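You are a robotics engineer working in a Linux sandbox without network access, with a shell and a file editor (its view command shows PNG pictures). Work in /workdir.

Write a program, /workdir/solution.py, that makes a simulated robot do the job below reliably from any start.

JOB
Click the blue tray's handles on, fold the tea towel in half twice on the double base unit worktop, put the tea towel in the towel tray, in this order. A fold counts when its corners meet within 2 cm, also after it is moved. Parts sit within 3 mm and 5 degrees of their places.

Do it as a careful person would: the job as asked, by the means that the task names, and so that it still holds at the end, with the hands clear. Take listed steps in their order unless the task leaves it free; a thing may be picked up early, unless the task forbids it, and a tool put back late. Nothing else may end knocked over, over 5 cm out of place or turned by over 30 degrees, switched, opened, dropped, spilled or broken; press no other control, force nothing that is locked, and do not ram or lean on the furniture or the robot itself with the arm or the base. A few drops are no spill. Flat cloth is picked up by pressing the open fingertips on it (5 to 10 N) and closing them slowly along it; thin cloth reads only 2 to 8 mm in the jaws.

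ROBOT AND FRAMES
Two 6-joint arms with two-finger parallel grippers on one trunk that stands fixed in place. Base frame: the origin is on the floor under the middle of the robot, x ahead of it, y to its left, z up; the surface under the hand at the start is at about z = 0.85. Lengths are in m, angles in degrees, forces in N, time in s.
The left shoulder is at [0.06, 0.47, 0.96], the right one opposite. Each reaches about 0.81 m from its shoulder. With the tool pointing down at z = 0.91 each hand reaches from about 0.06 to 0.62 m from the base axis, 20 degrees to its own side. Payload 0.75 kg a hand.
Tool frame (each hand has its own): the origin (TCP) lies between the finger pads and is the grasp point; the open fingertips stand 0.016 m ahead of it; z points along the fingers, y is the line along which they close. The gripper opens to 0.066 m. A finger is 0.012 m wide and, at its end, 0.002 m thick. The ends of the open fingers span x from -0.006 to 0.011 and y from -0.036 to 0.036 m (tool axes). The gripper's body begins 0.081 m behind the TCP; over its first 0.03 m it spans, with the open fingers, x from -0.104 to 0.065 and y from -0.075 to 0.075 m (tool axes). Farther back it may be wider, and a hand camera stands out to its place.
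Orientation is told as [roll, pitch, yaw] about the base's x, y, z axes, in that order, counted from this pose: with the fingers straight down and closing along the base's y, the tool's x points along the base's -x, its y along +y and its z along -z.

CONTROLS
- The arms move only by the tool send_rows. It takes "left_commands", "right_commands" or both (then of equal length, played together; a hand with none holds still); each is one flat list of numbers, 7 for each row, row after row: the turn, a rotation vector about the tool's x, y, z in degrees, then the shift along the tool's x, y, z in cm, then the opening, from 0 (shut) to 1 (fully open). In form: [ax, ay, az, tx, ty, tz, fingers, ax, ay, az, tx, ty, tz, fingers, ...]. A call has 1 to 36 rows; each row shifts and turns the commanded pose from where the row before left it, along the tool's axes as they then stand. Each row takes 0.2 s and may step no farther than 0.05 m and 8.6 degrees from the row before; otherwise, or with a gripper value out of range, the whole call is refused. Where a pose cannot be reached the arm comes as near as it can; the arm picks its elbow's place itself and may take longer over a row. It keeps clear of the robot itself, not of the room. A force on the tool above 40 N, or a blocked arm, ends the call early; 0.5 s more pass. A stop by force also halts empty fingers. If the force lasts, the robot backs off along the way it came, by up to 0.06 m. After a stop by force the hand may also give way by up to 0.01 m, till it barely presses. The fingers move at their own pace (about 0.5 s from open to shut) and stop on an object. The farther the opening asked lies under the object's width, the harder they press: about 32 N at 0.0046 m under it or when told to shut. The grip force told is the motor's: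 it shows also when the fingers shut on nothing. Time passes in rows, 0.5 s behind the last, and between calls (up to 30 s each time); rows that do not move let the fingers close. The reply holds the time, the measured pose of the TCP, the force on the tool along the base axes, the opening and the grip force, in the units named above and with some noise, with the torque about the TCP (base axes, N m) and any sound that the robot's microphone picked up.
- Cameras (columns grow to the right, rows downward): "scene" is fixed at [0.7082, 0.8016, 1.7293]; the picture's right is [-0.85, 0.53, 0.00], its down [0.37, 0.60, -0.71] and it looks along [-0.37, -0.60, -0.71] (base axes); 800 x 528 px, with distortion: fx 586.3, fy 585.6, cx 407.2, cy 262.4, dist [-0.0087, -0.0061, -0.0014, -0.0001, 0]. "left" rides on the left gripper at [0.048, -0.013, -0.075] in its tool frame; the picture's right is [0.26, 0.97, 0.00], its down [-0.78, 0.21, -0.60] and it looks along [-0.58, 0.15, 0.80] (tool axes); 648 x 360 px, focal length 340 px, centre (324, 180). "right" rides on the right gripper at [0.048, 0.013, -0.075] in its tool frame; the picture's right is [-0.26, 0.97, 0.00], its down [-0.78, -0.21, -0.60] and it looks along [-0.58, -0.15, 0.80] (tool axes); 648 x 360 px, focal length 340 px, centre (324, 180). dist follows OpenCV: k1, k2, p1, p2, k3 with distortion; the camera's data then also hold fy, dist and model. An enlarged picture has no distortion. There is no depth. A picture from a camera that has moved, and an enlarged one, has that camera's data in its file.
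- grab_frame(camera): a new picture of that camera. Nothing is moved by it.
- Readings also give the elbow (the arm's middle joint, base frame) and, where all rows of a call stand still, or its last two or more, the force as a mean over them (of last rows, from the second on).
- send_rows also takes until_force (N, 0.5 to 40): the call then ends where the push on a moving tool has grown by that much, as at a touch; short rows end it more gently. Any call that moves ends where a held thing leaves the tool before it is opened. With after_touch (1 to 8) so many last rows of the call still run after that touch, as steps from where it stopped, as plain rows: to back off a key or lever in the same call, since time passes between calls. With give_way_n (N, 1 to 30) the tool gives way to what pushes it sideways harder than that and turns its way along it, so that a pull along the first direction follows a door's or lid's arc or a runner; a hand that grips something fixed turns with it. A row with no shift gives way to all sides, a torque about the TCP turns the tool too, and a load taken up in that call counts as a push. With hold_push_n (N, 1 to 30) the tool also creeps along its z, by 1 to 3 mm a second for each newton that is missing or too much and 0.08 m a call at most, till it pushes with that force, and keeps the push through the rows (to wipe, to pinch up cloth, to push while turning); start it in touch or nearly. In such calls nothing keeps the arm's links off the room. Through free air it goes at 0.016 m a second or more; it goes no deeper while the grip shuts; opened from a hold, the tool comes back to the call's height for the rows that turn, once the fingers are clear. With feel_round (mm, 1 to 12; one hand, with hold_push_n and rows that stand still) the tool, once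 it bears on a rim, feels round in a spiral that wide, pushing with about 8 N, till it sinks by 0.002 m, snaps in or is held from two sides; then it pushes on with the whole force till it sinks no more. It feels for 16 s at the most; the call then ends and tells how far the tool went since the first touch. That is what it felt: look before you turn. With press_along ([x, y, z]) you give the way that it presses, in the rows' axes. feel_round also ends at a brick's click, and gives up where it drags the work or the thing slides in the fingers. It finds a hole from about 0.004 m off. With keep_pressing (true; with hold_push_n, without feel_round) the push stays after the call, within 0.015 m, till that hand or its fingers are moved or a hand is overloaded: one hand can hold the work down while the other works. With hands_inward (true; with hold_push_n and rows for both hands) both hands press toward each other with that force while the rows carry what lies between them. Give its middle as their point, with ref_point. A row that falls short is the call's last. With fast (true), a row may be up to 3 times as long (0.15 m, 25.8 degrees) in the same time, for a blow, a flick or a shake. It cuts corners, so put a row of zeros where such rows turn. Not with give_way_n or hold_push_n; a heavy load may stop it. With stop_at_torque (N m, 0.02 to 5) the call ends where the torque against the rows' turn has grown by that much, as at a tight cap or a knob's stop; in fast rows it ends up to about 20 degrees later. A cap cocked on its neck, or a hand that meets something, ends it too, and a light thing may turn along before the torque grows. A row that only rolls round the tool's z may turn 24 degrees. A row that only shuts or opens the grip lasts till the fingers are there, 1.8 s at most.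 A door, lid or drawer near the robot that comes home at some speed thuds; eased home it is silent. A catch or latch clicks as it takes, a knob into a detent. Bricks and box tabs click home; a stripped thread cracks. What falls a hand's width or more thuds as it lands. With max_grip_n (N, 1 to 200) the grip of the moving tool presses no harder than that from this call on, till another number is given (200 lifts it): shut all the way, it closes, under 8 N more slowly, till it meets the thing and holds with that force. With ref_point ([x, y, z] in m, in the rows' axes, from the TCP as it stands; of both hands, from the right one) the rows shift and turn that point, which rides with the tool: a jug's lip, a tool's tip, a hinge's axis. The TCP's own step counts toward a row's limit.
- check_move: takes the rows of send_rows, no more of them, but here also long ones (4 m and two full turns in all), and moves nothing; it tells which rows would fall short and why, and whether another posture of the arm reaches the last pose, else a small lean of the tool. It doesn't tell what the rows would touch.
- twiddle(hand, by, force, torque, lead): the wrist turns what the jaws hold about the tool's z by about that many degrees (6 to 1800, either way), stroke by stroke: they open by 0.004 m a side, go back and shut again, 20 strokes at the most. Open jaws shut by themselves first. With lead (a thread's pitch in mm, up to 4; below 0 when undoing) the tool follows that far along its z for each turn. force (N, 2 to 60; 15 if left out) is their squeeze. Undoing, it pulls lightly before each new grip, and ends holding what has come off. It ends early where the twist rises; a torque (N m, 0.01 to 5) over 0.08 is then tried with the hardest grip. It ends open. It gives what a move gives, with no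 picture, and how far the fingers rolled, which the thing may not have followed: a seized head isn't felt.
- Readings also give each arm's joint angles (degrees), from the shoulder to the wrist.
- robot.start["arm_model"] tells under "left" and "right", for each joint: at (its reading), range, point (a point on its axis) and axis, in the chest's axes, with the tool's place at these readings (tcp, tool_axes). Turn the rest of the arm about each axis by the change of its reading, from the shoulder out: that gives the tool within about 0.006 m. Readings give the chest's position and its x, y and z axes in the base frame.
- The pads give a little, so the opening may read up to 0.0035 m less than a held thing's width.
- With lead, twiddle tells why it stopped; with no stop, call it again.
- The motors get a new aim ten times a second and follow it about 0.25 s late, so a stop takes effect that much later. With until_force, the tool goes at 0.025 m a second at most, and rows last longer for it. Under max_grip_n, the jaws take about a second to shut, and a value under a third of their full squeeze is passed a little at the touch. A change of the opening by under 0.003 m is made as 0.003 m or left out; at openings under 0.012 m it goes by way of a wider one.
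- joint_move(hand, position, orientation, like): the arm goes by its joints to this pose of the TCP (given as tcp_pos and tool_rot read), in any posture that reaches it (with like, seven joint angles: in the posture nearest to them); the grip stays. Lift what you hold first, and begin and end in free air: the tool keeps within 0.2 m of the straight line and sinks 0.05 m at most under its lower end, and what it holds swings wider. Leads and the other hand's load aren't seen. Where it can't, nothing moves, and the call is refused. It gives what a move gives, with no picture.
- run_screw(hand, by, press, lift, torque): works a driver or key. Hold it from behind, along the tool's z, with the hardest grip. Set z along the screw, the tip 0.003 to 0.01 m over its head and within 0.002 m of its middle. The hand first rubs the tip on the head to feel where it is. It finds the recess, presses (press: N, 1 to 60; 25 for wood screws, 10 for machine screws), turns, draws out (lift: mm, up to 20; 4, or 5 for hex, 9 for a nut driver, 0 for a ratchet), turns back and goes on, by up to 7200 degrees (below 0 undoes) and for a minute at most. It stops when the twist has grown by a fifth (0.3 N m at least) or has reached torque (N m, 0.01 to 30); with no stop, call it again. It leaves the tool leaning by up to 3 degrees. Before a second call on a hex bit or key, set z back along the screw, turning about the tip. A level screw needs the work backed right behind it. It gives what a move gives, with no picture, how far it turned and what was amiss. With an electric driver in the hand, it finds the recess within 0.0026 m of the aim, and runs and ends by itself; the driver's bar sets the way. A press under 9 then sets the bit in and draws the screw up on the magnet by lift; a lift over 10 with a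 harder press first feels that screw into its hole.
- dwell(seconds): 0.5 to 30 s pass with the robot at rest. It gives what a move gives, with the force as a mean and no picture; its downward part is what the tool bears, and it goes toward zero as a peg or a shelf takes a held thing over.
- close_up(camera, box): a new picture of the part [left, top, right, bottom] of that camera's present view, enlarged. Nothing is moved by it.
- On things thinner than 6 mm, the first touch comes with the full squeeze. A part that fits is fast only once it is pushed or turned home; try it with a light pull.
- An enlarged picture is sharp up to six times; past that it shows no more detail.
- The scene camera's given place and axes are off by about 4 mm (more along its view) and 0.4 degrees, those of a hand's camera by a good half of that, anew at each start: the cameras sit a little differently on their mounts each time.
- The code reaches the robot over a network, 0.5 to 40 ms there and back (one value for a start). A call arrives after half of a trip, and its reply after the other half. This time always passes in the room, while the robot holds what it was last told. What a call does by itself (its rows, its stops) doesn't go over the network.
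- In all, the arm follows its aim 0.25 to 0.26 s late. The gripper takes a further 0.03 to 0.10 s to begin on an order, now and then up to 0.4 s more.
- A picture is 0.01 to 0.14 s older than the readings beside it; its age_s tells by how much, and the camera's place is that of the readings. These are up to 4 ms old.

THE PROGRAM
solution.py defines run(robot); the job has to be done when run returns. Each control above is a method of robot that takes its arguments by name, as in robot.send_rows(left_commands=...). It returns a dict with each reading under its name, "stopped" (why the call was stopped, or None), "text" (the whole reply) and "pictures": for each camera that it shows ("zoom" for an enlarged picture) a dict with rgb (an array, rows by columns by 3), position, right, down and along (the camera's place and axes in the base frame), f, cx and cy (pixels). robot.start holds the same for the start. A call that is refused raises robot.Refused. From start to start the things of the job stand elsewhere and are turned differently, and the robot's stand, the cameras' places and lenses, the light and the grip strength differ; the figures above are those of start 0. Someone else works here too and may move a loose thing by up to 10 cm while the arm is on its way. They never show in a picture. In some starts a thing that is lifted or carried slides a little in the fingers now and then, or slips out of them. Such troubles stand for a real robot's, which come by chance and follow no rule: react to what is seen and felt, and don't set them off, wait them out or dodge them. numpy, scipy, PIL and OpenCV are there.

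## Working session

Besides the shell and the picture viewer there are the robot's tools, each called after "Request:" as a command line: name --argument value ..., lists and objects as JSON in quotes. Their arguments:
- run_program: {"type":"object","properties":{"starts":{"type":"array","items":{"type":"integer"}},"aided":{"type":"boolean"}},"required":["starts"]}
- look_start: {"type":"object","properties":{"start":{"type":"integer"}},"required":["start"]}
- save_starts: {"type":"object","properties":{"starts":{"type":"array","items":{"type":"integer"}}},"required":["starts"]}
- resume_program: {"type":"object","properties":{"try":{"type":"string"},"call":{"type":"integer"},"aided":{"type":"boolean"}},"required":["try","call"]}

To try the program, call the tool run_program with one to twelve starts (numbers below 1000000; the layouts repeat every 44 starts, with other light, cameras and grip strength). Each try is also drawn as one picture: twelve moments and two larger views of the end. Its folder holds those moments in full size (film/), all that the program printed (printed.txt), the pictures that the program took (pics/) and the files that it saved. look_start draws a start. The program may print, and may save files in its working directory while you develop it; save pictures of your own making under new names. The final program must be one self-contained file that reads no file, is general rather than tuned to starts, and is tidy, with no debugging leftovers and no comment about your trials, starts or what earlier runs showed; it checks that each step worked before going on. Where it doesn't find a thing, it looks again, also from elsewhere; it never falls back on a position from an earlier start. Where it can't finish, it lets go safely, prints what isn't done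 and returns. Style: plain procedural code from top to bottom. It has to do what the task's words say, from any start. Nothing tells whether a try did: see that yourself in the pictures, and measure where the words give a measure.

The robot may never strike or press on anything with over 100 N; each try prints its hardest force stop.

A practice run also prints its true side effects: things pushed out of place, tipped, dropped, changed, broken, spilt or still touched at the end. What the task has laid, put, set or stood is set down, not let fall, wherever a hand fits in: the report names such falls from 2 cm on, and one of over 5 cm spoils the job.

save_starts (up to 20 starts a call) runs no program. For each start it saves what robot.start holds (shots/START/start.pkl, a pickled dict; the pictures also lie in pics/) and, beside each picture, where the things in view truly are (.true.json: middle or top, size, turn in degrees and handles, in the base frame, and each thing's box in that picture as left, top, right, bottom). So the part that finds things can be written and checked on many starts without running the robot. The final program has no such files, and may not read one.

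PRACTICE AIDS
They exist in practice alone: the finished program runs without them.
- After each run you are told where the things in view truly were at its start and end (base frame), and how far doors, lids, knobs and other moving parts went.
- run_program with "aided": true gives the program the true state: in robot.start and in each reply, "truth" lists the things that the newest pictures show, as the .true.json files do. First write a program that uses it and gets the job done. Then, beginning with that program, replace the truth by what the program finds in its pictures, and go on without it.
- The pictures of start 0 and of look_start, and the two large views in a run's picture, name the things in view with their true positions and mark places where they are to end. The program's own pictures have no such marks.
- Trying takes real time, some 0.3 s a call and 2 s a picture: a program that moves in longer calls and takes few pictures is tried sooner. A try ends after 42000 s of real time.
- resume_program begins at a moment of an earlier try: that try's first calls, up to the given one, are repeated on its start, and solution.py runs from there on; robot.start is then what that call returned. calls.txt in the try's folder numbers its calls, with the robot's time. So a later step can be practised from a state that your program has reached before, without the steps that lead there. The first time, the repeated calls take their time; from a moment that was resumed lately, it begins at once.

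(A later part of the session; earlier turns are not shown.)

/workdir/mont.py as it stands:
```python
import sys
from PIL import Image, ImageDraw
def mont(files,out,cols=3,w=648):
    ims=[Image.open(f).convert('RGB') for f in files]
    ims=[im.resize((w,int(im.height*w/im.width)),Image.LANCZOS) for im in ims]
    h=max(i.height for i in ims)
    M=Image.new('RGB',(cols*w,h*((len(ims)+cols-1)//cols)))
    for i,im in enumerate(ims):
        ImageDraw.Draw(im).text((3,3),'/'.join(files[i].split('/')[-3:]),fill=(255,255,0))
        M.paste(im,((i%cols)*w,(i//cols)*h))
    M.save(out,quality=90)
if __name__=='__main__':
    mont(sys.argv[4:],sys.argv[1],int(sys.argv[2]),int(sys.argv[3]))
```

```bash
cd /workdir; for s in 0 51; do echo "== $s"; cut -c1-260 runs/022_start$s/log.txt; done
```

```text
== 0
0.0 P {'round': 0, 'flop': 0.005, 'flop2': 0.005, 'lag2': 0.006, 'across': 92, 'over2': 0.016, 'side': 30, 'tilt3': 15, 'roll3': 25, 'spots': {'left': array([-0.06,  0.1 ]), 'right': array([-0.08 , -0.115])}}
2.4 offset [2, 1, 0] 0.9984051036682615
19.8 cal left 7
19.8 cal right 7
19.8 calibrated True
34.6    feel 0.232 r err [1, 1, 1] F [-1, -5, 0] w 0.0000 
35.3    feel 0.244 r err [0, 1, 1] F [0, -5, 2] w 0.0000 
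36.1    feel 0.256 r err [-8, 3, 1] F [-3, -8, 2] w 0.0000 
38.2 EDGE -1
42.6    handle 0.66
42.6 TRAY 0.99 [391, -274, 850] 92.8 [382, -309, 854] [([0.385, -0.274, 0.876], -87.0, 0), ([0.372, -0.219, 0.877], -91.0, 0), ([0.377, -0.309, 0.877], -83.0, 0)]
46.2 HANDLE 1.0 vs scene [-5, 0, -2] yaw -0.2
50.4    gripped r err [0, -2, -2] F [3, 0, 7] w 0.0187 
51.1 HELD 0.71 [5, 0, 20] vs expected [0, 0, 0] [-0.5 -0.1  0.1]
52.8 TONGUE 0.5 [0, 6, -2] [ 0.3  0.  -0.1] held 0.7 [0, 0, 0]
54.5 TONGUE 0.23 [0, 0, 0] [-0.  0. -0.] held 0.24 [0, 0, 0]
55.6    seat [-1, -1, 16] [-0.0, -2.0, 2.0] w 0.0187 -> 0.005 2
56.7    seat [0, 1, 2] [1.0, 0.0, 1.0] w 0.0187 -> 0.001 8
57.7    seat [0, 0, 0] [2.0, -1.0, 14.0] w 0.0187 -> 0 16
58.6    seat [0, 0, 0] [-1.0, -0.0, 20.0] w 0.0187 -> 0 24
59.6    seat [0, 0, 0] [0.0, -1.0, 24.0] w 0.0187 -> 0 32
60.6    seat [0, 0, 0] [-1.0, -2.0, 30.0] NO CLICK 
66.2    handle 0.67
66.2 TRAY 0.8 [391, -275, 850] 92.9 [378, -221, 854] [([0.385, -0.275, 0.876], -87.0, 0), ([0.373, -0.22, 0.877], -91.0, 0), ([0.391, -0.403, 0.913], -87.0, 0)]
70.2 HANDLE 1.0 vs scene [-4, 0, -2] yaw 0.1
74.3    gripped r err [2, -2, 1] F [2, 0, 6] w 0.0191 
75.1 HELD 0.71 [6, 0, 23] vs expected [0, 0, -1] [-0.5  0.3  0.3]
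76.6 TONGUE 0.42 [0, 4, -1] [ 0.1  0.  -0.3] held 0.74 [0, 0, 0]
78.3 TONGUE 0.38 [0, -1, 0] [ 0.  -0.   0.2] held 0.5 [0, 0, 0]
79.4    seat [3, -1, 14] [-0.0, -0.0, 1.0] w 0.0191 -> 0.005 2
80.5    seat [0, 2, 3] [1.0, 1.0, 2.0] w 0.0191 -> 0.001 8
81.7    seat [0, 1, 1] [1.0, 1.0, 14.0] w 0.0191 -> 0 16
82.8    seat [0, 1, 0] [-0.0, -0.0, 19.0] w 0.0191 -> 0 24
83.7    seat [0, 1, 0] [0.0, -0.0, 25.0] w 0.0191 -> 0 32
84.7    seat [0, 1, 0] [1.0, 0.0, 31.0] NO CLICK 
91.5    handle 0.0
91.5    handle 0.0
91.5    handle 0.0
91.5 TRAY 0.8 [391, -275, 850] 93.0 None [([0.385, -0.275, 0.876], -87.0, 0), ([0.378, -0.147, 0.913], -87.0, 0), ([0.391, -0.403, 0.913], -87.0, 0)]
108.8 SLID 0.99 [17, 18] true [16, 16] z [-4, -8]
113.3 LOOK take1 left 1.0 vs scene [-2, 1, 0] vs truth [-3, 1, 6]
113.3 LOOK take1 right 0.89 vs scene [-1, 0, 1] vs truth [-2, -1, 11]
115.7    under l err [-2, -2, -2] F [-2, 4, 1] w 0.0659 r err [2, 0, -1] F [-1, -4, 2] w 0.0657 
117.3    lifted l err [-1, 2, -1] F [0, 0, -2] w 0.0659 r err [-1, -3, -4] F [0, 1, -4] w 0.0657 
121.7    shut l err [-1, -1, -1] F [0, -1, 2] w 0.0016 r err [1, -1, 2] F [0, 2, 2] w 0.0018 
122.8 TAB1 left 0.99 plain [-22, 16] taut [-8, 17] true (tool) [16, 2, -9] drawn [-9, -2] [-13, -2]
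122.8 TAB1 right 0.99 plain [-24, -14] taut [-12, -15] true (tool) [4, 1, -17] drawn [-13, -1] [-19, -3]
127.7 LOOK land1 left 0.72 moved [-4, -7, 0] vs truth [2, -7, 1] w 0.0016
127.7 LOOK land1 right 0.93 moved [-4, -1, 0] vs truth [-1, 0, 0] w 0.0016
139.3 RES1 left miss [21, -4, 0] aimed [12, 6] tip-low [2, -18, 10] tab [2, 14, 12] hand [2, -1] low moved [-2, 0] [0, 0] [0, 0]
139.3 RES1 right miss [-6, 10, 3] aimed [-12, 7] tip-low [-30, 23, 8] tab [1, -7, 18] hand [0, 0] low moved [3, 1] [1, -1] [0, 0]
139.3 LOOK strip left 0.99 vs rigid [0, -3, 0] vs truth [4, 0, 3] under [7, -8, 3]
139.3 LOOK strip right 0.95 vs rigid [5, 6, 0] vs truth [2, -2, -1] under [2, 1, 2]
156.6 TURNED 0.81 0.92 off [[14, -8, 0], [3, -9, 0]] true over [6, 15] z [2, -6] pairs [-3, -22, 0] [9, 6, 8]
171.3 TURNED 0.81 0.92 off [[-1, 0, 0], [4, 0, 0]] true over [18, 22] z [-5, -18] pairs [-5, -21, 0] [4, 5, 13]
184.8 TURNED 0.83 0.93 off [[0, 2, 0], [2, 2, 0]] true over [18, 20] z [-5, -19] pairs [-4, -22, 0] [2, 6, 14]
190.0 LOOK take2 left 0.95 vs scene [-4, -1, -1] vs truth [-4, -2, 8] under [-10, -1, 22]
190.0 LOOK take2 right 0.9 vs scene [-4, -1, 0] vs truth [-2, -2, 9] under [-7, -2, 23]
190.0    far end 1.0 vs rigid [-10, 0, 0] vs truth [4, -1, 3]
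192.8    under l err [-1, 0, -2] F [-1, 2, 3] w 0.0661 r err [-2, -1, 1] F [-1, -4, 1] w 0.0659 
194.6    lifted l err [-1, 0, -2] F [0, -3, -2] w 0.0661 r err [0, -2, -5] F [-1, 1, -3] w 0.0659 
199.2    shut l err [1, -1, 1] F [0, -2, 2] w 0.0025 r err [0, 0, 3] F [0, -1, 0] w 0.0027 
200.3 TAB2 0.99 plain [-27, -15, 0] far end lag [2, 6, 0] free length 337 true (tool) [[-3, 2, -16], [12, 2, -3]] far vs truth [3, -1] under [-4, -4]
206.3 LOOK land2 0.93 moved [-1, -1, 1] vs truth [-2, -3, 4] w 0.0023 0.0027
222.5 RES2 max 29 [[6,-10,-6],[0,2,1],[-13,-2,12],[7,10,-6]] miss [-13, 0, 12] tip-low [-29, 16, 13] tab [[-1, -5, 16], [-2, -10, -2]] hand [1, 2] low moved [3, 2] [2, -1] [1, 0]
222.5 PACKET 0.97 [21, -9, -11]
235.6 BROUGHT 0.99 [3, 5, 0] max 30 [[8,-9,-6],[0,2,1],[-13,-3,12],[7,11,-6]] [22, -6, -11]
243.3    under r err [1, 0, 1] F [-1, -6, 0] w 0.0661 
244.7    lifted r err [-2, -2, -6] F [0, 0, -3] w 0.0661 
249.2    shut r err [4, 2, 5] F [1, 1, 2] w 0.0032 
252.6 HANG max 44 [[-7,-6,-13],[-1,-1,6],[10,-13,17],[-1,20,-10]] [21, -5, -161] w 0.0032
257.8 DIP max 58 [[-5,-11,-10],[4,-3,7],[19,-7,19],[-20,20,-16]] [-18, -58, 26]
262.9    laid r err [-1, -4, 6] F [1, 0, 4] w 0.0032 
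262.9 LAID max 44 [[9,-15,-5],[8,1,0],[2,-8,10],[-18,20,-5]] [-33, -64, 6]
270.9 END max 44 [[8,-14,-5],[8,1,0],[1,-8,10],[-18,21,-5]] [-63, -52, 10]
== 51
0.0 P {'round': 1, 'flop': 0.005, 'flop2': 0.005, 'lag2': 0.006, 'across': 92, 'over2': 0.016, 'side': 30, 'tilt3': 15, 'roll3': 25, 'spots': {'left': array([-0.06,  0.1 ]), 'right': array([-0.08 , -0.115])}}
2.6 offset [11, 3, 0] 0.9875583203732504
18.9 cal left 7
18.9 cal right 7
18.9 calibrated True
34.1    feel 0.232 r err [0, -2, -1] F [0, -5, 1] w 0.0000 
34.8    feel 0.244 r err [-2, -1, -1] F [-2, -4, 2] w 0.0000 
35.5    feel 0.256 r err [-2, -1, 0] F [-1, -4, 1] w 0.0000 
36.2    feel 0.268 r err [-2, -1, 0] F [-1, -4, 1] w 0.0000 
36.9    feel 0.280 r err [-2, -1, -2] F [0, -4, 1] w 0.0000 
37.7    feel 0.292 r err [-2, 0, -2] F [-2, -4, 1] w 0.0000 
38.4    feel 0.304 r err [-2, -2, -2] F [-1, -5, 1] w 0.0000 
39.1    feel 0.316 r err [-9, 1, -2] F [-7, -6, 3] w 0.0000 
41.0 EDGE -1
45.2    handle 0.64
45.2 TRAY 0.4 [466, -367, 850] 90.4 [456, -403, 854] [([0.45, -0.37, 0.876], -90.0, 0), ([0.44, -0.315, 0.877], -94.0, 0), ([0.44, -0.405, 0.877], -86.0, 0)]
48.5 HANDLE 1.0 vs scene [-3, -1, 0] yaw -0.1
52.6    gripped r err [0, 0, -2] F [1, 1, 7] w 0.0189 
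53.3 HELD 0.74 [4, 0, 20] vs expected [0, 0, 0] [-0.4 -0.4  0. ]
54.9 TONGUE 0.5 [-2, 3, 0] [ 0.5 -0.4 -0.3] held 0.71 [0, 0, 0]
56.5 TONGUE 0.22 [0, 0, 0] [ 0.   0.  -0.1] held 0.2 [0, 0, 0]
57.6    seat [-1, -1, 14] [1.0, 0.0, 2.0] w 0.0189 -> 0.005 2
58.7    seat [-1, 2, 4] [0.0, 1.0, 1.0] w 0.0189 -> 0.001 8
59.7    seat [-1, 2, 1] [2.0, -0.0, 13.0] w 0.0189 -> 0 16
60.6    seat [0, 1, 0] [0.0, 1.0, 16.0] w 0.0189 -> 0 24
61.6    seat [0, 1, 0] [2.0, 0.0, 24.0] w 0.0189 -> 0 32
62.6    seat [-1, 1, 0] [1.0, -1.0, 31.0] NO CLICK 
68.2    handle 0.66
68.2 TRAY 0.44 [464, -344, 850] 90.0 [454, -314, 854] [([0.448, -0.371, 0.876], -90.0, 0), ([0.439, -0.316, 0.877], -94.0, 0), ([0.448, -0.499, 0.913], -90.0, 0)]
71.9 HANDLE 0.99 vs scene [-2, -1, -1] yaw -0.2
76.0    gripped r err [1, -2, -1] F [2, 0, 5] w 0.0189 
76.9 HELD 0.68 [5, 0, 20] vs expected [0, 0, -1] [-0.4 -0.3  0. ]
78.7 TONGUE 0.18 [0, 1, 0] [ 0.2  0.  -0.7] held 0.6 [0, 0, 0]
82.0    handle 0.0
82.0    handle 0.0
82.0    handle 0.0
82.0 TRAY 0.44 [464, -344, 850] 90.1 None [([0.448, -0.371, 0.876], -90.0, 0), ([0.207, -0.498, 1.12], -80.0, 1), ([0.448, -0.499, 0.913], -90.0, 0)]
99.9 SLID 0.97 [27, 51] true [16, 6] z [-24, -55]
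113.8 SLID 0.49 [31, 60] true [7, 1] z [-16, -138]
127.9 SLID 0.0 [19, 19] true [106, -47] z [-780, -849]
132.2    SOUND heard: thud, thud
132.2 LOOK take1 left 0.0 vs scene [0, 0, 0] vs truth [87, 222, 782]
132.2 LOOK take1 right 0.0 vs scene [0, 0, 0] vs truth [-66, -347, 851]
134.2    under l err [1, -1, 0] F [-2, 4, 2] w 0.0659 r err [-1, -1, -1] F [-2, -3, 1] w 0.0659 
135.8    lifted l err [-2, 1, -4] F [0, -1, -4] w 0.0659 r err [-1, 0, -2] F [0, -1, -3] w 0.0659 
140.0    shut l err [2, -1, 3] F [0, 0, 0] w 0.0000 r err [1, 1, 2] F [0, 0, 0] w 0.0000 
141.2 TAB1 left 0.0 plain [-26, 16] taut [-11, 14] true (tool) [-353, -561, 497] drawn [-12, 0] [0, 0]
141.2 TAB1 right 0.0 plain [-25, -16] taut [-13, -17] true (tool) [-197, 487, 769] drawn [-12, 0] [0, 0]
145.8 LOOK land1 left 0.0 moved [0, 0, 0] vs truth [287, 373, 833] w 0.0000
145.8 LOOK land1 right 0.0 moved [0, 0, 0] vs truth [225, -119, 847] w 0.0000
156.3 RES1 left miss [-88, 167, 51] aimed [12, 6] tip-low [281, 365, 839] tab [-369, -198, -788] hand [-1, 0] low moved [0, 0] [0, 0] [0, 0]
156.3 RES1 right miss [3, 245, -4] aimed [-12, 7] tip-low [196, -94, 855] tab [-193, 339, -859] hand [0, 0] low moved [0, 0] [0, 0] [0, 0]
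156.3 LOOK strip left 0.0 vs rigid [0, 0, 0] vs truth [387, 212, 784] under [287, 373, 835]
156.3 LOOK strip right 0.0 vs rigid [0, 0, 0] vs truth [210, -357, 853] under [225, -119, 849]
173.3 TURNED 0.0 0.0 off [[0, 0, 0], [0, 0, 0]] true over [-47, -44] z [-849, -845] pairs [-88, 167, 51] [3, 245, -4]
177.8 LOOK take2 left 0.0 vs scene [0, 0, 0] vs truth [-63, -235, 853] under [-68, -2, 849]
177.8 LOOK take2 right 0.0 vs scene [0, 0, 0] vs truth [-63, -235, 853] under [-68, -2, 849]
177.8    far end 0.0 vs rigid [0, 0, 0] vs truth [451, -70, 784]
179.9    under l err [-4, 1, -1] F [-3, 3, 2] w 0.0659 r err [-2, -1, -3] F [-2, -3, 1] w 0.0659 
181.7    lifted l err [0, 2, -3] F [0, 0, -4] w 0.0659 r err [-1, 1, -3] F [-1, 1, -2] w 0.0659 
186.1    shut l err [0, -1, 3] F [0, 0, 1] w 0.0000 r err [3, -1, 3] F [2, 1, 3] w 0.0000 
188.1 TAB2 0.0 plain [-25, -17, 0] far end lag [8, 0, 0] free length 350 true (tool) [[217, 425, 775], [423, 425, 642]] far vs truth [357, -70] under [264, 110]
193.7 LOOK land2 0.0 moved [0, 0, 0] vs truth [357, -70, 784] w 0.0000 0.0000
204.5 RES2 max 379 [[-98,0,46],[55,206,-23],[52,-39,-19],[-10,-167,-5]] miss [108, 167, -42] tip-low [289, 41, 819] tab [[-180, 248, -862], [-183, 3, -858]] hand [0, 1] low moved [0, 0] [0, 0] [0, 0]
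204.5 PACKET 0.0 [205, -24, 853]
217.5 BROUGHT 0.0 [0, 0, 0] max 379 [[-98,0,46],[55,206,-23],[52,-39,-19],[-10,-167,-5]] [111, 15, 853]
225.0    under r err [-1, 0, -2] F [-2, -6, 0] w 0.0659 
226.4    lifted r err [-1, -1, -6] F [0, 0, -3] w 0.0659 
230.6    shut r err [2, 0, 4] F [1, 0, 1] w 0.0000 
234.0 HANG max 379 [[-98,0,46],[55,206,-23],[52,-39,-19],[-10,-167,-5]] [-124, -49, -1110] w 0.0000
239.5 DIP max 379 [[-98,0,46],[55,206,-23],[52,-39,-19],[-10,-167,-5]] [-258, 318, -830]
244.3    laid r err [-2, 1, 2] F [1, 0, 3] w 0.0000 
244.3 LAID max 379 [[-98,0,46],[55,206,-23],[52,-39,-19],[-10,-167,-5]] [-258, 318, -830]
252.0 END max 379 [[-98,0,46],[55,206,-23],[52,-39,-19],[-10,-167,-5]] [318, 164, -826]
```

View /workdir/runs/022_start0/film.png

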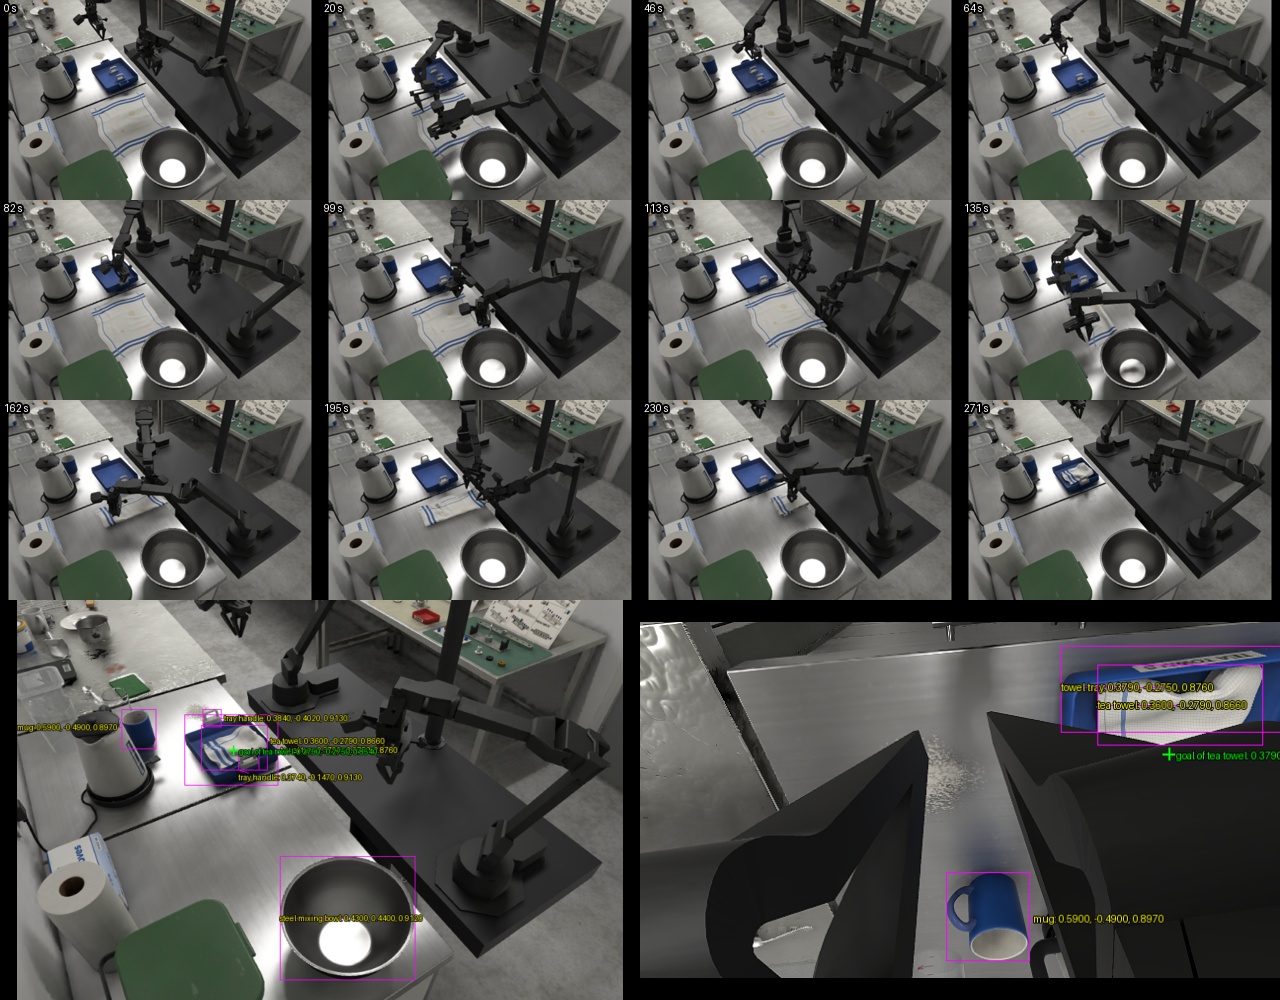

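```bash
cd /workdir && for s in 0 102 135 205 239 290 341 14 63 123 172; do echo "== $s"; grep -E "SOUND|STOP|CLICK|TRAY|TONGUE" runs/022_start$s/log.txt | cut -c1-110; done; grep -il click runs/018*/log.txt runs/018*/printed.txt; head -50 runs/022_start0/calls.txt | tail -15
```

```text
== 0
42.6 TRAY 0.99 [391, -274, 850] 92.8 [382, -309, 854] [([0.385, -0.274, 0.876], -87.0, 0), ([0.372, -0.219, 0.
52.8 TONGUE 0.5 [0, 6, -2] [ 0.3  0.  -0.1] held 0.7 [0, 0, 0]
54.5 TONGUE 0.23 [0, 0, 0] [-0.  0. -0.] held 0.24 [0, 0, 0]
60.6    seat [0, 0, 0] [-1.0, -2.0, 30.0] NO CLICK 
66.2 TRAY 0.8 [391, -275, 850] 92.9 [378, -221, 854] [([0.385, -0.275, 0.876], -87.0, 0), ([0.373, -0.22, 0.87
76.6 TONGUE 0.42 [0, 4, -1] [ 0.1  0.  -0.3] held 0.74 [0, 0, 0]
78.3 TONGUE 0.38 [0, -1, 0] [ 0.  -0.   0.2] held 0.5 [0, 0, 0]
84.7    seat [0, 1, 0] [1.0, 0.0, 31.0] NO CLICK 
91.5 TRAY 0.8 [391, -275, 850] 93.0 None [([0.385, -0.275, 0.876], -87.0, 0), ([0.378, -0.147, 0.913], -87.0, 
== 102
41.9 TRAY 0.76 [424, -218, 850] 93.3 [429, -181, 854] [([0.42, -0.204, 0.876], 93.0, 0), ([0.432, -0.259, 0.87
52.4 TONGUE 0.38 [-1, 2, 1] [-0.5 -0.3 -0.4] held 0.71 [0, 0, 0]
54.0 TONGUE 0.34 [0, -1, 0] [-0.  -0.  -0.2] held 0.45 [0, 0, 0]
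60.4    seat [1, 0, 1] [-1.0, -2.0, 29.0] NO CLICK 
67.3 TRAY 0.62 [424, -215, 850] 92.8 [434, -268, 854] [([0.42, -0.202, 0.876], 92.0, 0), ([0.432, -0.257, 0.87
77.4 TONGUE 0.46 [-2, 6, 2] [ 0.1  0.1 -0.2] held 0.7 [0, 0, 0]
79.0 TONGUE 0.18 [0, 0, 0] [-0.   0.  -0.1] held 0.2 [0, 0, 0]
84.9    seat [-1, -1, 3] [-0.0, -1.0, 30.0] NO CLICK 
90.6 TRAY 0.62 [424, -218, 850] 93.1 None [([0.42, -0.205, 0.876], 92.0, 0), ([0.425, -0.332, 0.913], 93.0, 0)
185.4    STOP left hand out of reach, approached as far as the arm can: row 7 (row 7: the arm can't take that 
186.5    STOP left hand out of reach, approached as far as the arm can: row 1 (row 1: the arm can't take that 
== 135
40.9 TRAY 0.82 [400, -277, 850] 89.0 [392, -221, 854] [([0.404, -0.266, 0.876], -91.0, 0), ([0.395, -0.211, 0.
51.2 TONGUE 0.34 [-2, 2, 0] [-0.   0.2 -0.1] held 0.72 [0, 0, 0]
52.9 TONGUE 0.27 [0, 0, 0] [-0.  -0.  -0.1] held 0.41 [0, 0, 0]
59.0    seat [0, 0, 1] [1.0, 2.0, 31.0] NO CLICK 
66.9 TRAY 0.68 [400, -276, 850] 89.1 [391, -310, 854] [([0.405, -0.266, 0.876], -91.0, 0), ([0.407, -0.138, 0.
77.1 TONGUE 0.49 [-2, 3, 0] [ 0.1  0.2 -0.1] held 0.7 [0, 0, -1]
78.8 TONGUE 0.21 [0, 0, 0] [-0.   0.  -0.1] held 0.21 [0, 0, 0]
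84.7    seat [0, 0, 1] [2.0, -1.0, 36.0] NO CLICK 
90.2 TRAY 0.7 [401, -276, 850] 89.1 None [([0.405, -0.267, 0.876], -91.0, 0), ([0.408, -0.139, 0.913], -91.0, 
190.3    STOP left hand out of reach, approached as far as the arm can: row 2 (row 2: the arm would meet the r
== 205
41.0 TRAY 0.79 [378, -375, 850] 88.0 [367, -410, 854] [([0.378, -0.387, 0.876], -92.0, 0), ([0.37, -0.332, 0.8
50.3 TONGUE 0.48 [-3, -5, 1] [ 0.2 -0.2  0.3] held 0.71 [0, 0, 0]
51.9 TONGUE 0.25 [0, 0, 0] [-0.   0.  -0.1] held 0.26 [0, 0, 0]
57.8    seat [-1, 0, 0] [2.0, -1.0, 32.0] NO CLICK 
63.0 TRAY 0.69 [378, -376, 850] 87.8 [369, -322, 854] [([0.378, -0.388, 0.876], -92.0, 0), ([0.37, -0.333, 0.8
72.7 TONGUE 0.39 [-1, -4, 1] [-0.  -0.1 -0.3] held 0.7 [0, 0, 0]
74.3 TONGUE 0.29 [1, 1, 0] [-0.   0.   0.1] held 0.42 [0, 0, 0]
80.3    seat [-1, 0, -1] [3.0, -0.0, 29.0] NO CLICK 
86.3 TRAY 0.7 [376, -376, 850] 87.9 None [([0.377, -0.388, 0.876], -92.0, 0), ([0.381, -0.26, 0.913], -93.0, 0
== 239
46.7 TRAY 0.91 [462, -279, 850] 90.9 [451, -315, 854] [([0.451, -0.293, 0.876], -89.0, 0), ([0.44, -0.238, 0.8
57.1 TONGUE 0.47 [-5, 6, -1] [ 0.2  0.1 -0.2] held 0.7 [0, 0, 0]
58.8 TONGUE 0.27 [0, 0, 0] [ 0.  -0.   0.1] held 0.23 [0, 0, 0]
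64.9    seat [-1, 0, 0] [1.0, -1.0, 30.0] NO CLICK 
71.0 TRAY 0.74 [464, -280, 850] 91.0 [452, -227, 854] [([0.454, -0.294, 0.876], -89.0, 0), ([0.443, -0.239, 0.
81.7 TONGUE 0.4 [-4, 6, -1] [-0.1  0.2 -0.5] held 0.68 [0, 0, 0]
83.2 TONGUE 0.24 [0, 0, 0] [ 0.  0. -0.] held 0.39 [0, 0, -1]
89.7    seat [0, 0, 1] [-2.0, -1.0, 29.0] NO CLICK 
96.8 TRAY 0.74 [466, -281, 850] 90.9 None [([0.455, -0.295, 0.876], -89.0, 0), ([0.454, -0.167, 0.913], -89.0,
209.4    STOP left hand out of reach, approached as far as the arm can: row 7 (row 7: the arm can't take that 
== 290
40.6 TRAY 0.69 [408, -321, 850] 91.8 [394, -266, 854] [([0.402, -0.327, 0.876], -88.0, 0), ([0.391, -0.272, 0.
50.4 TONGUE 0.41 [-1, 3, 0] [-0.2 -0.5 -0.2] held 0.73 [0, 0, 0]
52.1 TONGUE 0.14 [1, 0, 0] [-0.  0. -0.] held 0.46 [0, 0, 0]
57.9    seat [0, 1, -1] [1.0, -2.0, 29.0] NO CLICK 
64.4 TRAY 0.6 [408, -318, 850] 91.7 [396, -354, 854] [([0.402, -0.325, 0.876], -89.0, 0), ([0.398, -0.197, 0.9
74.0 TONGUE 0.5 [-1, 4, 0] [ 0.2 -0.3  0.1] held 0.66 [0, 0, 0]
75.7 TONGUE 0.17 [0, 0, 0] [ 0.   0.  -0.1] held 0.18 [0, 0, 0]
81.6    seat [0, 1, 0] [4.0, -2.0, 33.0] NO CLICK 
87.0 TRAY 0.61 [407, -318, 850] 91.4 None [([0.401, -0.325, 0.876], -89.0, 0), ([0.399, -0.197, 0.913], -89.0,
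== 341
45.0 TRAY 0.84 [439, -381, 850] 86.8 [427, -416, 854] [([0.447, -0.378, 0.876], -93.0, 0), ([0.44, -0.322, 0.8
54.7 TONGUE 0.49 [-2, 2, 0] [ 0.2 -0.   0.2] held 0.76 [0, 0, 0]
56.4 TONGUE 0.31 [1, -1, 0] [-0.   0.  -0.1] held 0.26 [0, 0, 0]
62.3    seat [-2, 0, 1] [2.0, -1.0, 30.0] NO CLICK 
68.0 TRAY 0.78 [440, -383, 850] 86.9 [432, -328, 854] [([0.447, -0.379, 0.876], -93.0, 0), ([0.44, -0.324, 0.8
78.0 TONGUE 0.36 [0, 2, 0] [-0.  -0.1 -0.1] held 0.71 [0, 0, 0]
79.7 TONGUE 0.22 [0, 2, 0] [-0.  0. -0.] held 0.39 [0, 0, -1]
85.7    seat [0, -1, 1] [-1.0, -0.0, 30.0] NO CLICK 
92.0 TRAY 0.75 [439, -385, 850] 87.3 None [([0.446, -0.381, 0.876], -93.0, 0), ([0.452, -0.253, 0.913], -93.0,
== 14
41.5 TRAY 0.7 [426, -200, 850] 92.8 [431, -164, 854] [([0.42, -0.204, 0.876], 93.0, 0), ([0.432, -0.259, 0.877
52.1 TONGUE 0.42 [-1, 3, -1] [ 0.2 -0.  -0. ] held 0.75 [0, 0, 0]
53.9 TONGUE 0.25 [0, 0, 0] [ 0.   0.  -0.1] held 0.4 [0, 0, 0]
60.2    seat [-1, 0, 0] [1.0, 0.0, 29.0] NO CLICK 
67.8 TRAY 0.62 [427, -200, 850] 93.0 [436, -253, 854] [([0.42, -0.204, 0.876], 93.0, 0), ([0.432, -0.258, 0.87
78.4 TONGUE 0.5 [-1, 2, -1] [ 0.7 -0.1  0.2] held 0.74 [0, 0, 0]
80.1 TONGUE 0.22 [0, 0, 0] [ 0. -0. -0.] held 0.25 [0, 0, 0]
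86.0    seat [-1, 1, 1] [-1.0, -0.0, 31.0] NO CLICK 
91.6 TRAY 0.65 [427, -200, 850] 93.0 None [([0.42, -0.204, 0.876], 93.0, 0), ([0.426, -0.332, 0.913], 93.0, 0)
186.4    STOP left hand out of reach, approached as far as the arm can: row 7 (row 7: the arm can't take that 
187.5    STOP left hand out of reach, approached as far as the arm can: row 1 (row 1: the arm can't take that 
== 63
44.9 TRAY 0.75 [451, -296, 850] 90.9 [438, -242, 854] [([0.451, -0.293, 0.876], -89.0, 0), ([0.44, -0.238, 0.8
55.1 TONGUE 0.4 [-1, 4, 0] [ 0.2  0.2 -0.2] held 0.66 [0, 0, 0]
56.8 TONGUE 0.22 [0, 0, 0] [-0.   0.   0.1] held 0.41 [0, 0, 0]
63.2    seat [0, 1, 0] [1.0, -0.0, 27.0] NO CLICK 
70.1 TRAY 0.66 [451, -296, 850] 91.1 [439, -331, 854] [([0.451, -0.293, 0.876], -89.0, 0), ([0.448, -0.165, 0.
80.2 TONGUE 0.48 [-1, 3, -1] [0.3 0.3 0.1] held 0.69 [0, 0, 0]
81.9 TONGUE 0.14 [0, 0, 0] [ 0.  -0.  -0.1] held 0.19 [0, 0, 0]
88.0    seat [0, 0, 1] [4.0, -2.0, 32.0] NO CLICK 
94.0 TRAY 0.66 [452, -296, 850] 91.3 None [([0.451, -0.293, 0.876], -89.0, 0), ([0.449, -0.165, 0.913], -89.0,
== 123
41.3 TRAY 0.83 [430, -255, 850] -0.2 [375, -266, 854] [([0.434, -0.261, 0.876], 0.0, 0), ([0.379, -0.271, 0.87
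51.9 TONGUE 0.39 [2, -2, 1] [ 0.4  0.4 -0.3] held 0.74 [0, 0, 0]
53.6 TONGUE 0.24 [0, -2, 0] [-0.  -0.   0.1] held 0.38 [0, 0, 0]
59.4    seat [1, -1, -1] [1.0, 1.0, 27.0] NO CLICK 
66.5 TRAY 0.7 [430, -256, 850] 0.4 [465, -267, 854] [([0.434, -0.262, 0.876], 1.0, 0), ([0.306, -0.264, 0.913]
77.4 TONGUE 0.5 [2, -2, 0] [0.4 0.5 0.1] held 0.74 [0, 0, 0]
79.2 TONGUE 0.21 [0, 0, 0] [ 0.  0. -0.] held 0.15 [0, 0, 0]
86.1    seat [-1, -1, 0] [-5.0, -2.0, 23.0] NO CLICK 
93.4 TRAY 0.68 [431, -256, 850] 0.6 None [([0.435, -0.262, 0.876], 1.0, 0), ([0.307, -0.263, 0.913], 0.0, 0), 
== 172
45.4 TRAY 0.76 [438, -416, 850] 90.9 [425, -361, 854] [([0.429, -0.411, 0.876], -89.0, 0), ([0.418, -0.356, 0.
55.1 TONGUE 0.41 [0, 3, 0] [ 0.1  0.  -0. ] held 0.71 [0, 0, 0]
56.9 TONGUE 0.08 [-1, 1, 0] [-0.  0.  0.] held 0.37 [0, 0, -1]
62.9    seat [0, 0, 1] [-2.0, -1.0, 29.0] NO CLICK 
69.0 TRAY 0.67 [438, -416, 850] 91.4 [427, -451, 854] [([0.429, -0.411, 0.876], -89.0, 0), ([0.426, -0.283, 0.
78.5 TONGUE 0.45 [0, 3, -1] [0.2 0.2 0.5] held 0.7 [0, 0, 0]
80.2 TONGUE 0.26 [0, 0, 0] [-0.   0.  -0.2] held 0.23 [0, 0, 0]
86.2    seat [0, 0, 0] [-2.0, -1.0, 28.0] NO CLICK 
92.0 TRAY 0.68 [439, -416, 850] 91.4 None [([0.43, -0.411, 0.876], -89.0, 0), ([0.426, -0.283, 0.913], -89.0, 
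36 47.6 s send_rows
37 48.6 s send_rows
38 50.4 s send_rows
39 51.1 s send_rows
40 51.1 s grab_frame
41 52.8 s send_rows
42 52.8 s grab_frame
43 54.5 s send_rows
44 54.5 s grab_frame
45 55.6 s send_rows
46 56.7 s send_rows
47 57.7 s send_rows
48 58.6 s send_rows
49 59.6 s send_rows
50 60.6 s send_rows
```

```bash
cd /workdir && for s in 0 102 135 205 239 290 341 14 63 123 172; do echo "== $s"; grep -E "RES1|RES2|HANG|DIP|LAID|END|BROUGHT" runs/022_start$s/log.txt | cut -d' ' -f2- | cut -c1-200; done
```

```text
== 0
RES1 left miss [21, -4, 0] aimed [12, 6] tip-low [2, -18, 10] tab [2, 14, 12] hand [2, -1] low moved [-2, 0] [0, 0] [0, 0]
RES1 right miss [-6, 10, 3] aimed [-12, 7] tip-low [-30, 23, 8] tab [1, -7, 18] hand [0, 0] low moved [3, 1] [1, -1] [0, 0]
RES2 max 29 [[6,-10,-6],[0,2,1],[-13,-2,12],[7,10,-6]] miss [-13, 0, 12] tip-low [-29, 16, 13] tab [[-1, -5, 16], [-2, -10, -2]] hand [1, 2] low moved [3, 2] [2, -1] [1, 0]
BROUGHT 0.99 [3, 5, 0] max 30 [[8,-9,-6],[0,2,1],[-13,-3,12],[7,11,-6]] [22, -6, -11]
HANG max 44 [[-7,-6,-13],[-1,-1,6],[10,-13,17],[-1,20,-10]] [21, -5, -161] w 0.0032
DIP max 58 [[-5,-11,-10],[4,-3,7],[19,-7,19],[-20,20,-16]] [-18, -58, 26]
LAID max 44 [[9,-15,-5],[8,1,0],[2,-8,10],[-18,20,-5]] [-33, -64, 6]
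END max 44 [[8,-14,-5],[8,1,0],[1,-8,10],[-18,21,-5]] [-63, -52, 10]
== 102
RES1 left miss [11, 8, 3] aimed [12, 6] tip-low [-8, -6, 9] tab [3, 15, 13] hand [0, -1] low moved [-3, 0] [0, 0] [-2, 1]
RES1 right miss [-7, 10, 1] aimed [-12, 7] tip-low [-31, 26, 9] tab [-1, -13, 14] hand [-2, 0] low moved [4, 0] [0, -1] [6, 1]
RES2 max 39 [[19,-8,-4],[-11,4,0],[-17,-1,10],[10,4,-6]] miss [-28, 4, 10] tip-low [-42, 28, 24] tab [[0, -7, 10], [-3, -14, 2]] hand [-3, 9] low moved [1, 1] [19, -4] [1, -1]
BROUGHT 0.92 [4, 0, 0] max 40 [[20,-5,-4],[-11,2,0],[-17,-3,10],[10,5,-6]] [13, -5, -9]
HANG max 46 [[-3,-6,-21],[1,4,13],[13,-1,21],[-12,3,-14]] [39, -17, -166] w 0.0032
DIP max 57 [[-14,-9,-16],[9,1,11],[22,-6,20],[-18,14,-16]] [-25, -64, 17]
LAID max 40 [[14,-16,-6],[3,5,2],[-5,-1,10],[-13,13,-6]] [-22, -67, 7]
END max 40 [[14,-17,-6],[4,5,2],[-4,-2,10],[-13,13,-6]] [-69, -64, 11]
== 135
RES1 left miss [7, 11, 1] aimed [12, 6] tip-low [-12, -2, 10] tab [2, 12, 15] hand [-1, -1] low moved [-2, 0] [0, 0] [0, 0]
RES1 right miss [-7, 12, 1] aimed [-12, 7] tip-low [-29, 23, 8] tab [1, -9, 15] hand [-1, 1] low moved [0, 0] [0, 0] [0, 0]
RES2 max 28 [[6,-8,-6],[9,6,-2],[-10,4,14],[-5,-1,-7]] miss [-1, 9, 13] tip-low [-23, 19, 12] tab [[1, -2, 22], [-3, -9, -2]] hand [2, 1] low moved [8, 4] [2, -2] [0, 1]
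BROUGHT 0.91 [2, 0, 0] max 29 [[7,-8,-6],[8,7,-2],[-11,3,14],[-5,-1,-7]] [28, -6, -14]
HANG max 27 [[-3,-9,-7],[-1,7,-1],[15,2,5],[-12,-1,2]] [16, -30, -145] w 0.0041
DIP max 29 [[1,-10,-5],[-3,3,-3],[15,9,6],[-11,-3,2]] [1, -56, 33]
LAID max 50 [[-6,-13,-4],[-2,4,0],[27,11,9],[-19,-3,-5]] [-50, -71, 6]
END max 46 [[-5,-12,-4],[-2,5,0],[24,9,10],[-18,-1,-5]] [-73, -43, 10]
== 205
RES1 left miss [18, 7, 1] aimed [12, 6] tip-low [-4, -9, 12] tab [0, 16, 13] hand [1, -2] low moved [-2, -1] [2, 0] [1, 0]
RES1 right miss [-4, 9, 3] aimed [-12, 7] tip-low [-30, 23, 9] tab [0, -7, 19] hand [0, 1] low moved [3, 0] [1, 0] [0, 0]
RES2 max 20 [[4,-11,-4],[0,6,2],[1,-1,5],[-4,7,-4]] miss [0, 5, 8] tip-low [-24, 16, 14] tab [[0, 2, 12], [-2, -3, 18]] hand [0, 1] low moved [3, 2] [3, 0] [0, -1]
BROUGHT 1.0 [2, 1, 0] max 20 [[4,-11,-4],[-2,7,2],[2,-1,5],[-5,7,-4]] [-2, -3, -2]
HANG max 36 [[-11,-11,-14],[10,10,7],[6,-8,8],[-7,10,-2]] [23, -20, -169] w 0.0029
DIP max 39 [[-20,-2,-10],[15,1,4],[11,-16,10],[-7,17,-4]] [-41, -51, 20]
LAID max 45 [[-3,-21,-3],[11,6,3],[6,-8,4],[-13,23,-3]] [-53, -56, 4]
END max 45 [[-3,-21,-3],[11,5,3],[6,-8,3],[-14,23,-3]] [-59, -26, 8]
== 239
RES1 left miss [15, 7, 0] aimed [12, 6] tip-low [-10, -5, 10] tab [3, 14, 16] hand [-2, -2] low moved [-1, 0] [3, 0] [4, 1]
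RES1 right miss [-5, 10, 3] aimed [-12, 7] tip-low [-24, 23, 6] tab [-1, -11, 14] hand [-2, 1] low moved [0, 0] [-3, 0] [0, 1]
RES2 max 28 [[7,-9,-7],[6,2,1],[-11,1,12],[-1,7,-7]] miss [-5, 3, 14] tip-low [-25, 19, 14] tab [[1, -7, 17], [-2, -11, -4]] hand [0, 3] low moved [3, 2] [1, 0] [1, 0]
BROUGHT 0.99 [6, -2, 0] max 28 [[8,-9,-7],[6,3,1],[-11,0,12],[-3,6,-7]] [27, -5, -12]
HANG max 42 [[-7,-5,-10],[4,4,-3],[22,-4,10],[-18,6,3]] [4, -19, -154] w 0.0035
DIP max 39 [[0,-8,-7],[5,3,-2],[17,4,10],[-21,2,1]] [-1, -56, 41]
LAID max 27 [[5,-11,-5],[10,3,-1],[0,1,12],[-15,7,-6]] [-58, -71, 7]
END max 28 [[5,-12,-5],[10,3,-1],[0,1,12],[-15,7,-6]] [-71, -27, 11]
== 290
RES1 left miss [14, 6, 0] aimed [12, 6] tip-low [-15, -9, 11] tab [7, 14, 16] hand [1, -2] low moved [0, 0] [5, 0] [1, -1]
RES1 right miss [-9, 9, 4] aimed [-12, 7] tip-low [-26, 22, 8] tab [-1, -7, 13] hand [0, 1] low moved [0, 0] [-2, -1] [0, 0]
RES2 max 20 [[5,-9,-4],[-2,8,2],[0,-4,4],[-2,5,-4]] miss [-3, 4, 7] tip-low [-28, 18, 14] tab [[1, -2, 11], [-1, -12, 17]] hand [1, 2] low moved [1, 1] [6, 1] [0, -1]
BROUGHT 0.97 [5, -2, 0] max 19 [[6,-8,-4],[-3,8,2],[-1,-3,4],[-3,5,-4]] [1, -5, -1]
HANG max 29 [[-8,-4,-8],[9,2,7],[13,-3,3],[-14,7,-2]] [13, -16, -160] w 0.0036
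DIP max 50 [[-4,-11,-5],[9,0,6],[18,-7,3],[-25,18,-3]] [-34, -54, 21]
LAID max 63 [[9,-17,-2],[11,0,0],[18,-6,4],[-37,25,-2]] [-39, -62, 3]
END max 65 [[9,-17,-2],[11,0,0],[19,-7,4],[-37,25,-2]] [-62, -52, 7]
== 341
RES1 left miss [19, 7, 1] aimed [12, 6] tip-low [-2, -5, 10] tab [-1, 15, 12] hand [-2, 0] low moved [-2, 0] [0, 0] [0, 0]
RES1 right miss [-4, 9, 2] aimed [-12, 7] tip-low [-30, 22, 9] tab [-1, -10, 18] hand [0, 1] low moved [1, 1] [4, 0] [0, -1]
RES2 max 22 [[4,-11,-6],[4,2,1],[-6,0,9],[-2,8,-6]] miss [-2, 2, 11] tip-low [-22, 15, 11] tab [[-1, -5, 17], [-3, -10, 3]] hand [0, 1] low moved [2, 2] [2, -2] [1, -1]
BROUGHT 1.0 [5, -3, 0] max 22 [[6,-10,-6],[4,3,1],[-7,0,9],[-3,8,-6]] [20, -5, -8]
HANG max 30 [[-9,-10,-11],[9,5,0],[12,-4,11],[-12,10,0]] [28, -16, -148] w 0.0046
DIP max 37 [[-3,-11,-7],[7,2,-2],[15,-2,9],[-18,11,-1]] [-23, -69, 40]
LAID max 39 [[2,-15,-4],[13,4,-1],[10,1,9],[-25,11,-4]] [-58, -65, 5]
END max 40 [[2,-15,-3],[14,4,-1],[10,1,9],[-25,11,-3]] [-69, -31, 9]
== 14
RES1 left miss [13, 7, 2] aimed [12, 6] tip-low [-6, -10, 9] tab [3, 16, 13] hand [0, -1] low moved [-2, 0] [4, 1] [-1, 0]
RES1 right miss [-10, 10, 6] aimed [-12, 7] tip-low [-25, 24, 11] tab [-4, -9, 10] hand [1, 3] low moved [2, 0] [0, 0] [-1, 0]
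RES2 max 38 [[18,-10,-3],[-14,9,2],[-15,-3,3],[11,3,-4]] miss [-29, 6, 6] tip-low [-39, 32, 20] tab [[-3, -7, 6], [-4, -18, 11]] hand [-1, 8] low moved [0, 0] [22, -7] [0, 0]
BROUGHT 0.88 [4, 2, 0] max 38 [[19,-6,-3],[-16,7,2],[-15,-5,3],[11,5,-4]] [2, -4, 0]
HANG max 154 [[-68,-43,-55],[40,49,-24],[17,11,62],[9,-18,18]] [-2, 14, -226] w 0.0017
DIP max 212 [[-67,117,24],[75,-36,-14],[19,-44,1],[-26,-36,-12]] [-36, 43, 18]
LAID max 181 [[-48,106,13],[50,-37,-5],[34,-54,-4],[-35,-15,-4]] [-45, 48, 5]
END max 181 [[-49,106,12],[50,-38,-4],[35,-54,-3],[-36,-14,-3]] [48, -40, 9]
== 63
RES1 left miss [10, 7, 3] aimed [12, 6] tip-low [-4, -10, 9] tab [-2, 16, 14] hand [2, 0] low moved [-2, 0] [0, 0] [0, 0]
RES1 right miss [-12, 9, 3] aimed [-12, 7] tip-low [-30, 21, 8] tab [-2, -9, 13] hand [-1, 0] low moved [1, 1] [0, -1] [0, 0]
RES2 max 22 [[6,-7,-6],[4,8,0],[-8,-3,10],[-2,3,-6]] miss [-4, 5, 11] tip-low [-26, 18, 13] tab [[1, -2, 18], [-5, -17, 4]] hand [1, 0] low moved [11, 7] [1, -1] [0, 0]
BROUGHT 0.93 [1, -2, 0] max 21 [[6,-8,-5],[4,8,1],[-8,-4,10],[-2,3,-5]] [18, -4, -8]
HANG max 25 [[-5,-4,-7],[7,8,2],[8,-8,9],[-9,5,-5]] [22, -13, -155] w 0.0040
DIP max 26 [[-2,-7,-4],[3,8,-1],[11,-3,10],[-11,1,-4]] [-22, -68, 37]
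LAID max 18 [[2,-9,-3],[6,8,-1],[-1,-2,10],[-5,1,-5]] [-43, -68, 6]
END max 18 [[2,-9,-3],[6,8,-1],[-2,-1,10],[-6,1,-5]] [-68, -45, 10]
== 123
RES1 left miss [14, 4, 2] aimed [12, 6] tip-low [-9, -9, 10] tab [4, 13, 14] hand [2, -1] low moved [-1, 0] [3, 0] [1, 0]
RES1 right miss [-13, 10, 3] aimed [-12, 7] tip-low [-28, 23, 9] tab [-1, -8, 14] hand [1, 1] low moved [2, 1] [-1, 0] [0, -1]
RES2 max 21 [[5,-9,-4],[-2,10,2],[-2,-6,6],[0,5,-5]] miss [-4, 4, 9] tip-low [-19, 24, 12] tab [[-1, -6, 5], [-3, -20, 11]] hand [-1, 1] low moved [0, 0] [5, -2] [2, 1]
BROUGHT 1.0 [5, 7, 0] max 21 [[6,-9,-4],[-3,9,2],[-1,-6,6],[0,5,-5]] [-1, -3, -4]
HANG max 24 [[-5,-4,-12],[7,3,8],[4,-9,4],[-5,10,-2]] [15, -19, -173] w 0.0032
DIP max 49 [[-2,18,-10],[0,-16,6],[-14,-21,6],[15,18,-3]] [-61, 38, 13]
LAID max 47 [[-12,-6,-2],[8,-5,0],[-10,-14,5],[14,26,-2]] [-71, 28, 3]
END max 47 [[-12,-6,-3],[8,-5,-1],[-10,-14,5],[14,26,-3]] [-70, -61, 8]
== 172
RES1 left miss [11, 7, 2] aimed [12, 6] tip-low [-7, -6, 11] tab [0, 16, 9] hand [3, -1] low moved [-3, -1] [1, 1] [0, 0]
RES1 right miss [-12, 9, 2] aimed [-12, 7] tip-low [-32, 20, 8] tab [1, -6, 17] hand [-1, 0] low moved [1, 1] [0, -1] [0, 0]
RES2 max 16 [[3,-7,-4],[0,8,2],[3,-5,5],[-5,5,-4]] miss [2, 3, 8] tip-low [-23, 19, 14] tab [[1, -5, 12], [0, -17, 17]] hand [1, 2] low moved [1, 0] [6, 1] [1, -1]
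BROUGHT 0.97 [4, -3, 0] max 16 [[3,-7,-4],[0,7,2],[4,-5,5],[-6,4,-4]] [-1, -5, -2]
HANG max 24 [[-4,-6,-6],[8,7,4],[10,-4,-1],[-13,2,4]] [5, -16, -156] w 0.0052
DIP max 37 [[-4,-4,-5],[1,4,2],[19,-1,-1],[-17,2,5]] [-16, -60, 27]
LAID max 37 [[0,-6,-1],[9,8,1],[14,-4,3],[-22,3,-1]] [-53, -71, 3]
END max 37 [[0,-6,-1],[9,8,1],[14,-4,3],[-22,3,-1]] [-70, -38, 7]
```

```bash
cd /workdir && ls runs/022_start0/k*.png | tr '\n' ' ' | sed 's#runs/022_start0/##g'; python3 mont.py v/a.jpg 4 480 $(for s in 0 290 63; do for t in brought hanging dipped end; do ls runs/022_start$s/k*_${t}_z.png | tail -1; done; done)
```

```text
k000_start_z.png k001_start_z.png k002_cal_l.png k003_cal_r.png k004_cal_l.png k005_cal_r.png k006_cal_l.png k007_cal_r.png k008_cal_l.png k009_cal_r.png k010_cal_l.png k011_cal_r.png k012_cal_l.png k013_cal_r.png k014_cal_l.png k015_cal_r.png k016_tray_z.png k017_tray_z.png k018_handle_r.png k019_held_r.png k020_tongue_r.png k021_over_r.png k022_pressed_r.png k023_pressed_z.png k024_clicked_r.png k025_tray_z.png k026_tray_z.png k027_handle_r.png k028_held_r.png k029_tongue_r.png k030_over_r.png k031_pressed_r.png k032_pressed_z.png k033_clicked_r.png k034_tray_z.png k035_tray_z.png k036_flat_z.png k037_flat_z.png k038_slid_z.png k039_take1_l.png k040_take1_r.png k041_drawn1_z.png k042_hover1_z.png k043_land1_l.png k044_land1_r.png k045_down_z.png k046_down_l.png k047_down_r.png k048_fold1_z.png k049_strip_z.png k050_turned_z.png k051_turned_z.png k052_turned_z.png k053_take2_l.png k054_take2_r.png k055_far2_z.png k056_hover2_z.png k057_land2_r.png k058_down_z.png k059_down_l.png k060_down_r.png k061_fold2_z.png k062_packet_z.png k063_brought_z.png k064_tray_z.png k065_tray_z.png k066_take3_r.png k067_hanging_z.png k068_dipped_z.png k069_laid_z.png k070_end_z.png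 k071_end_z.png 
```

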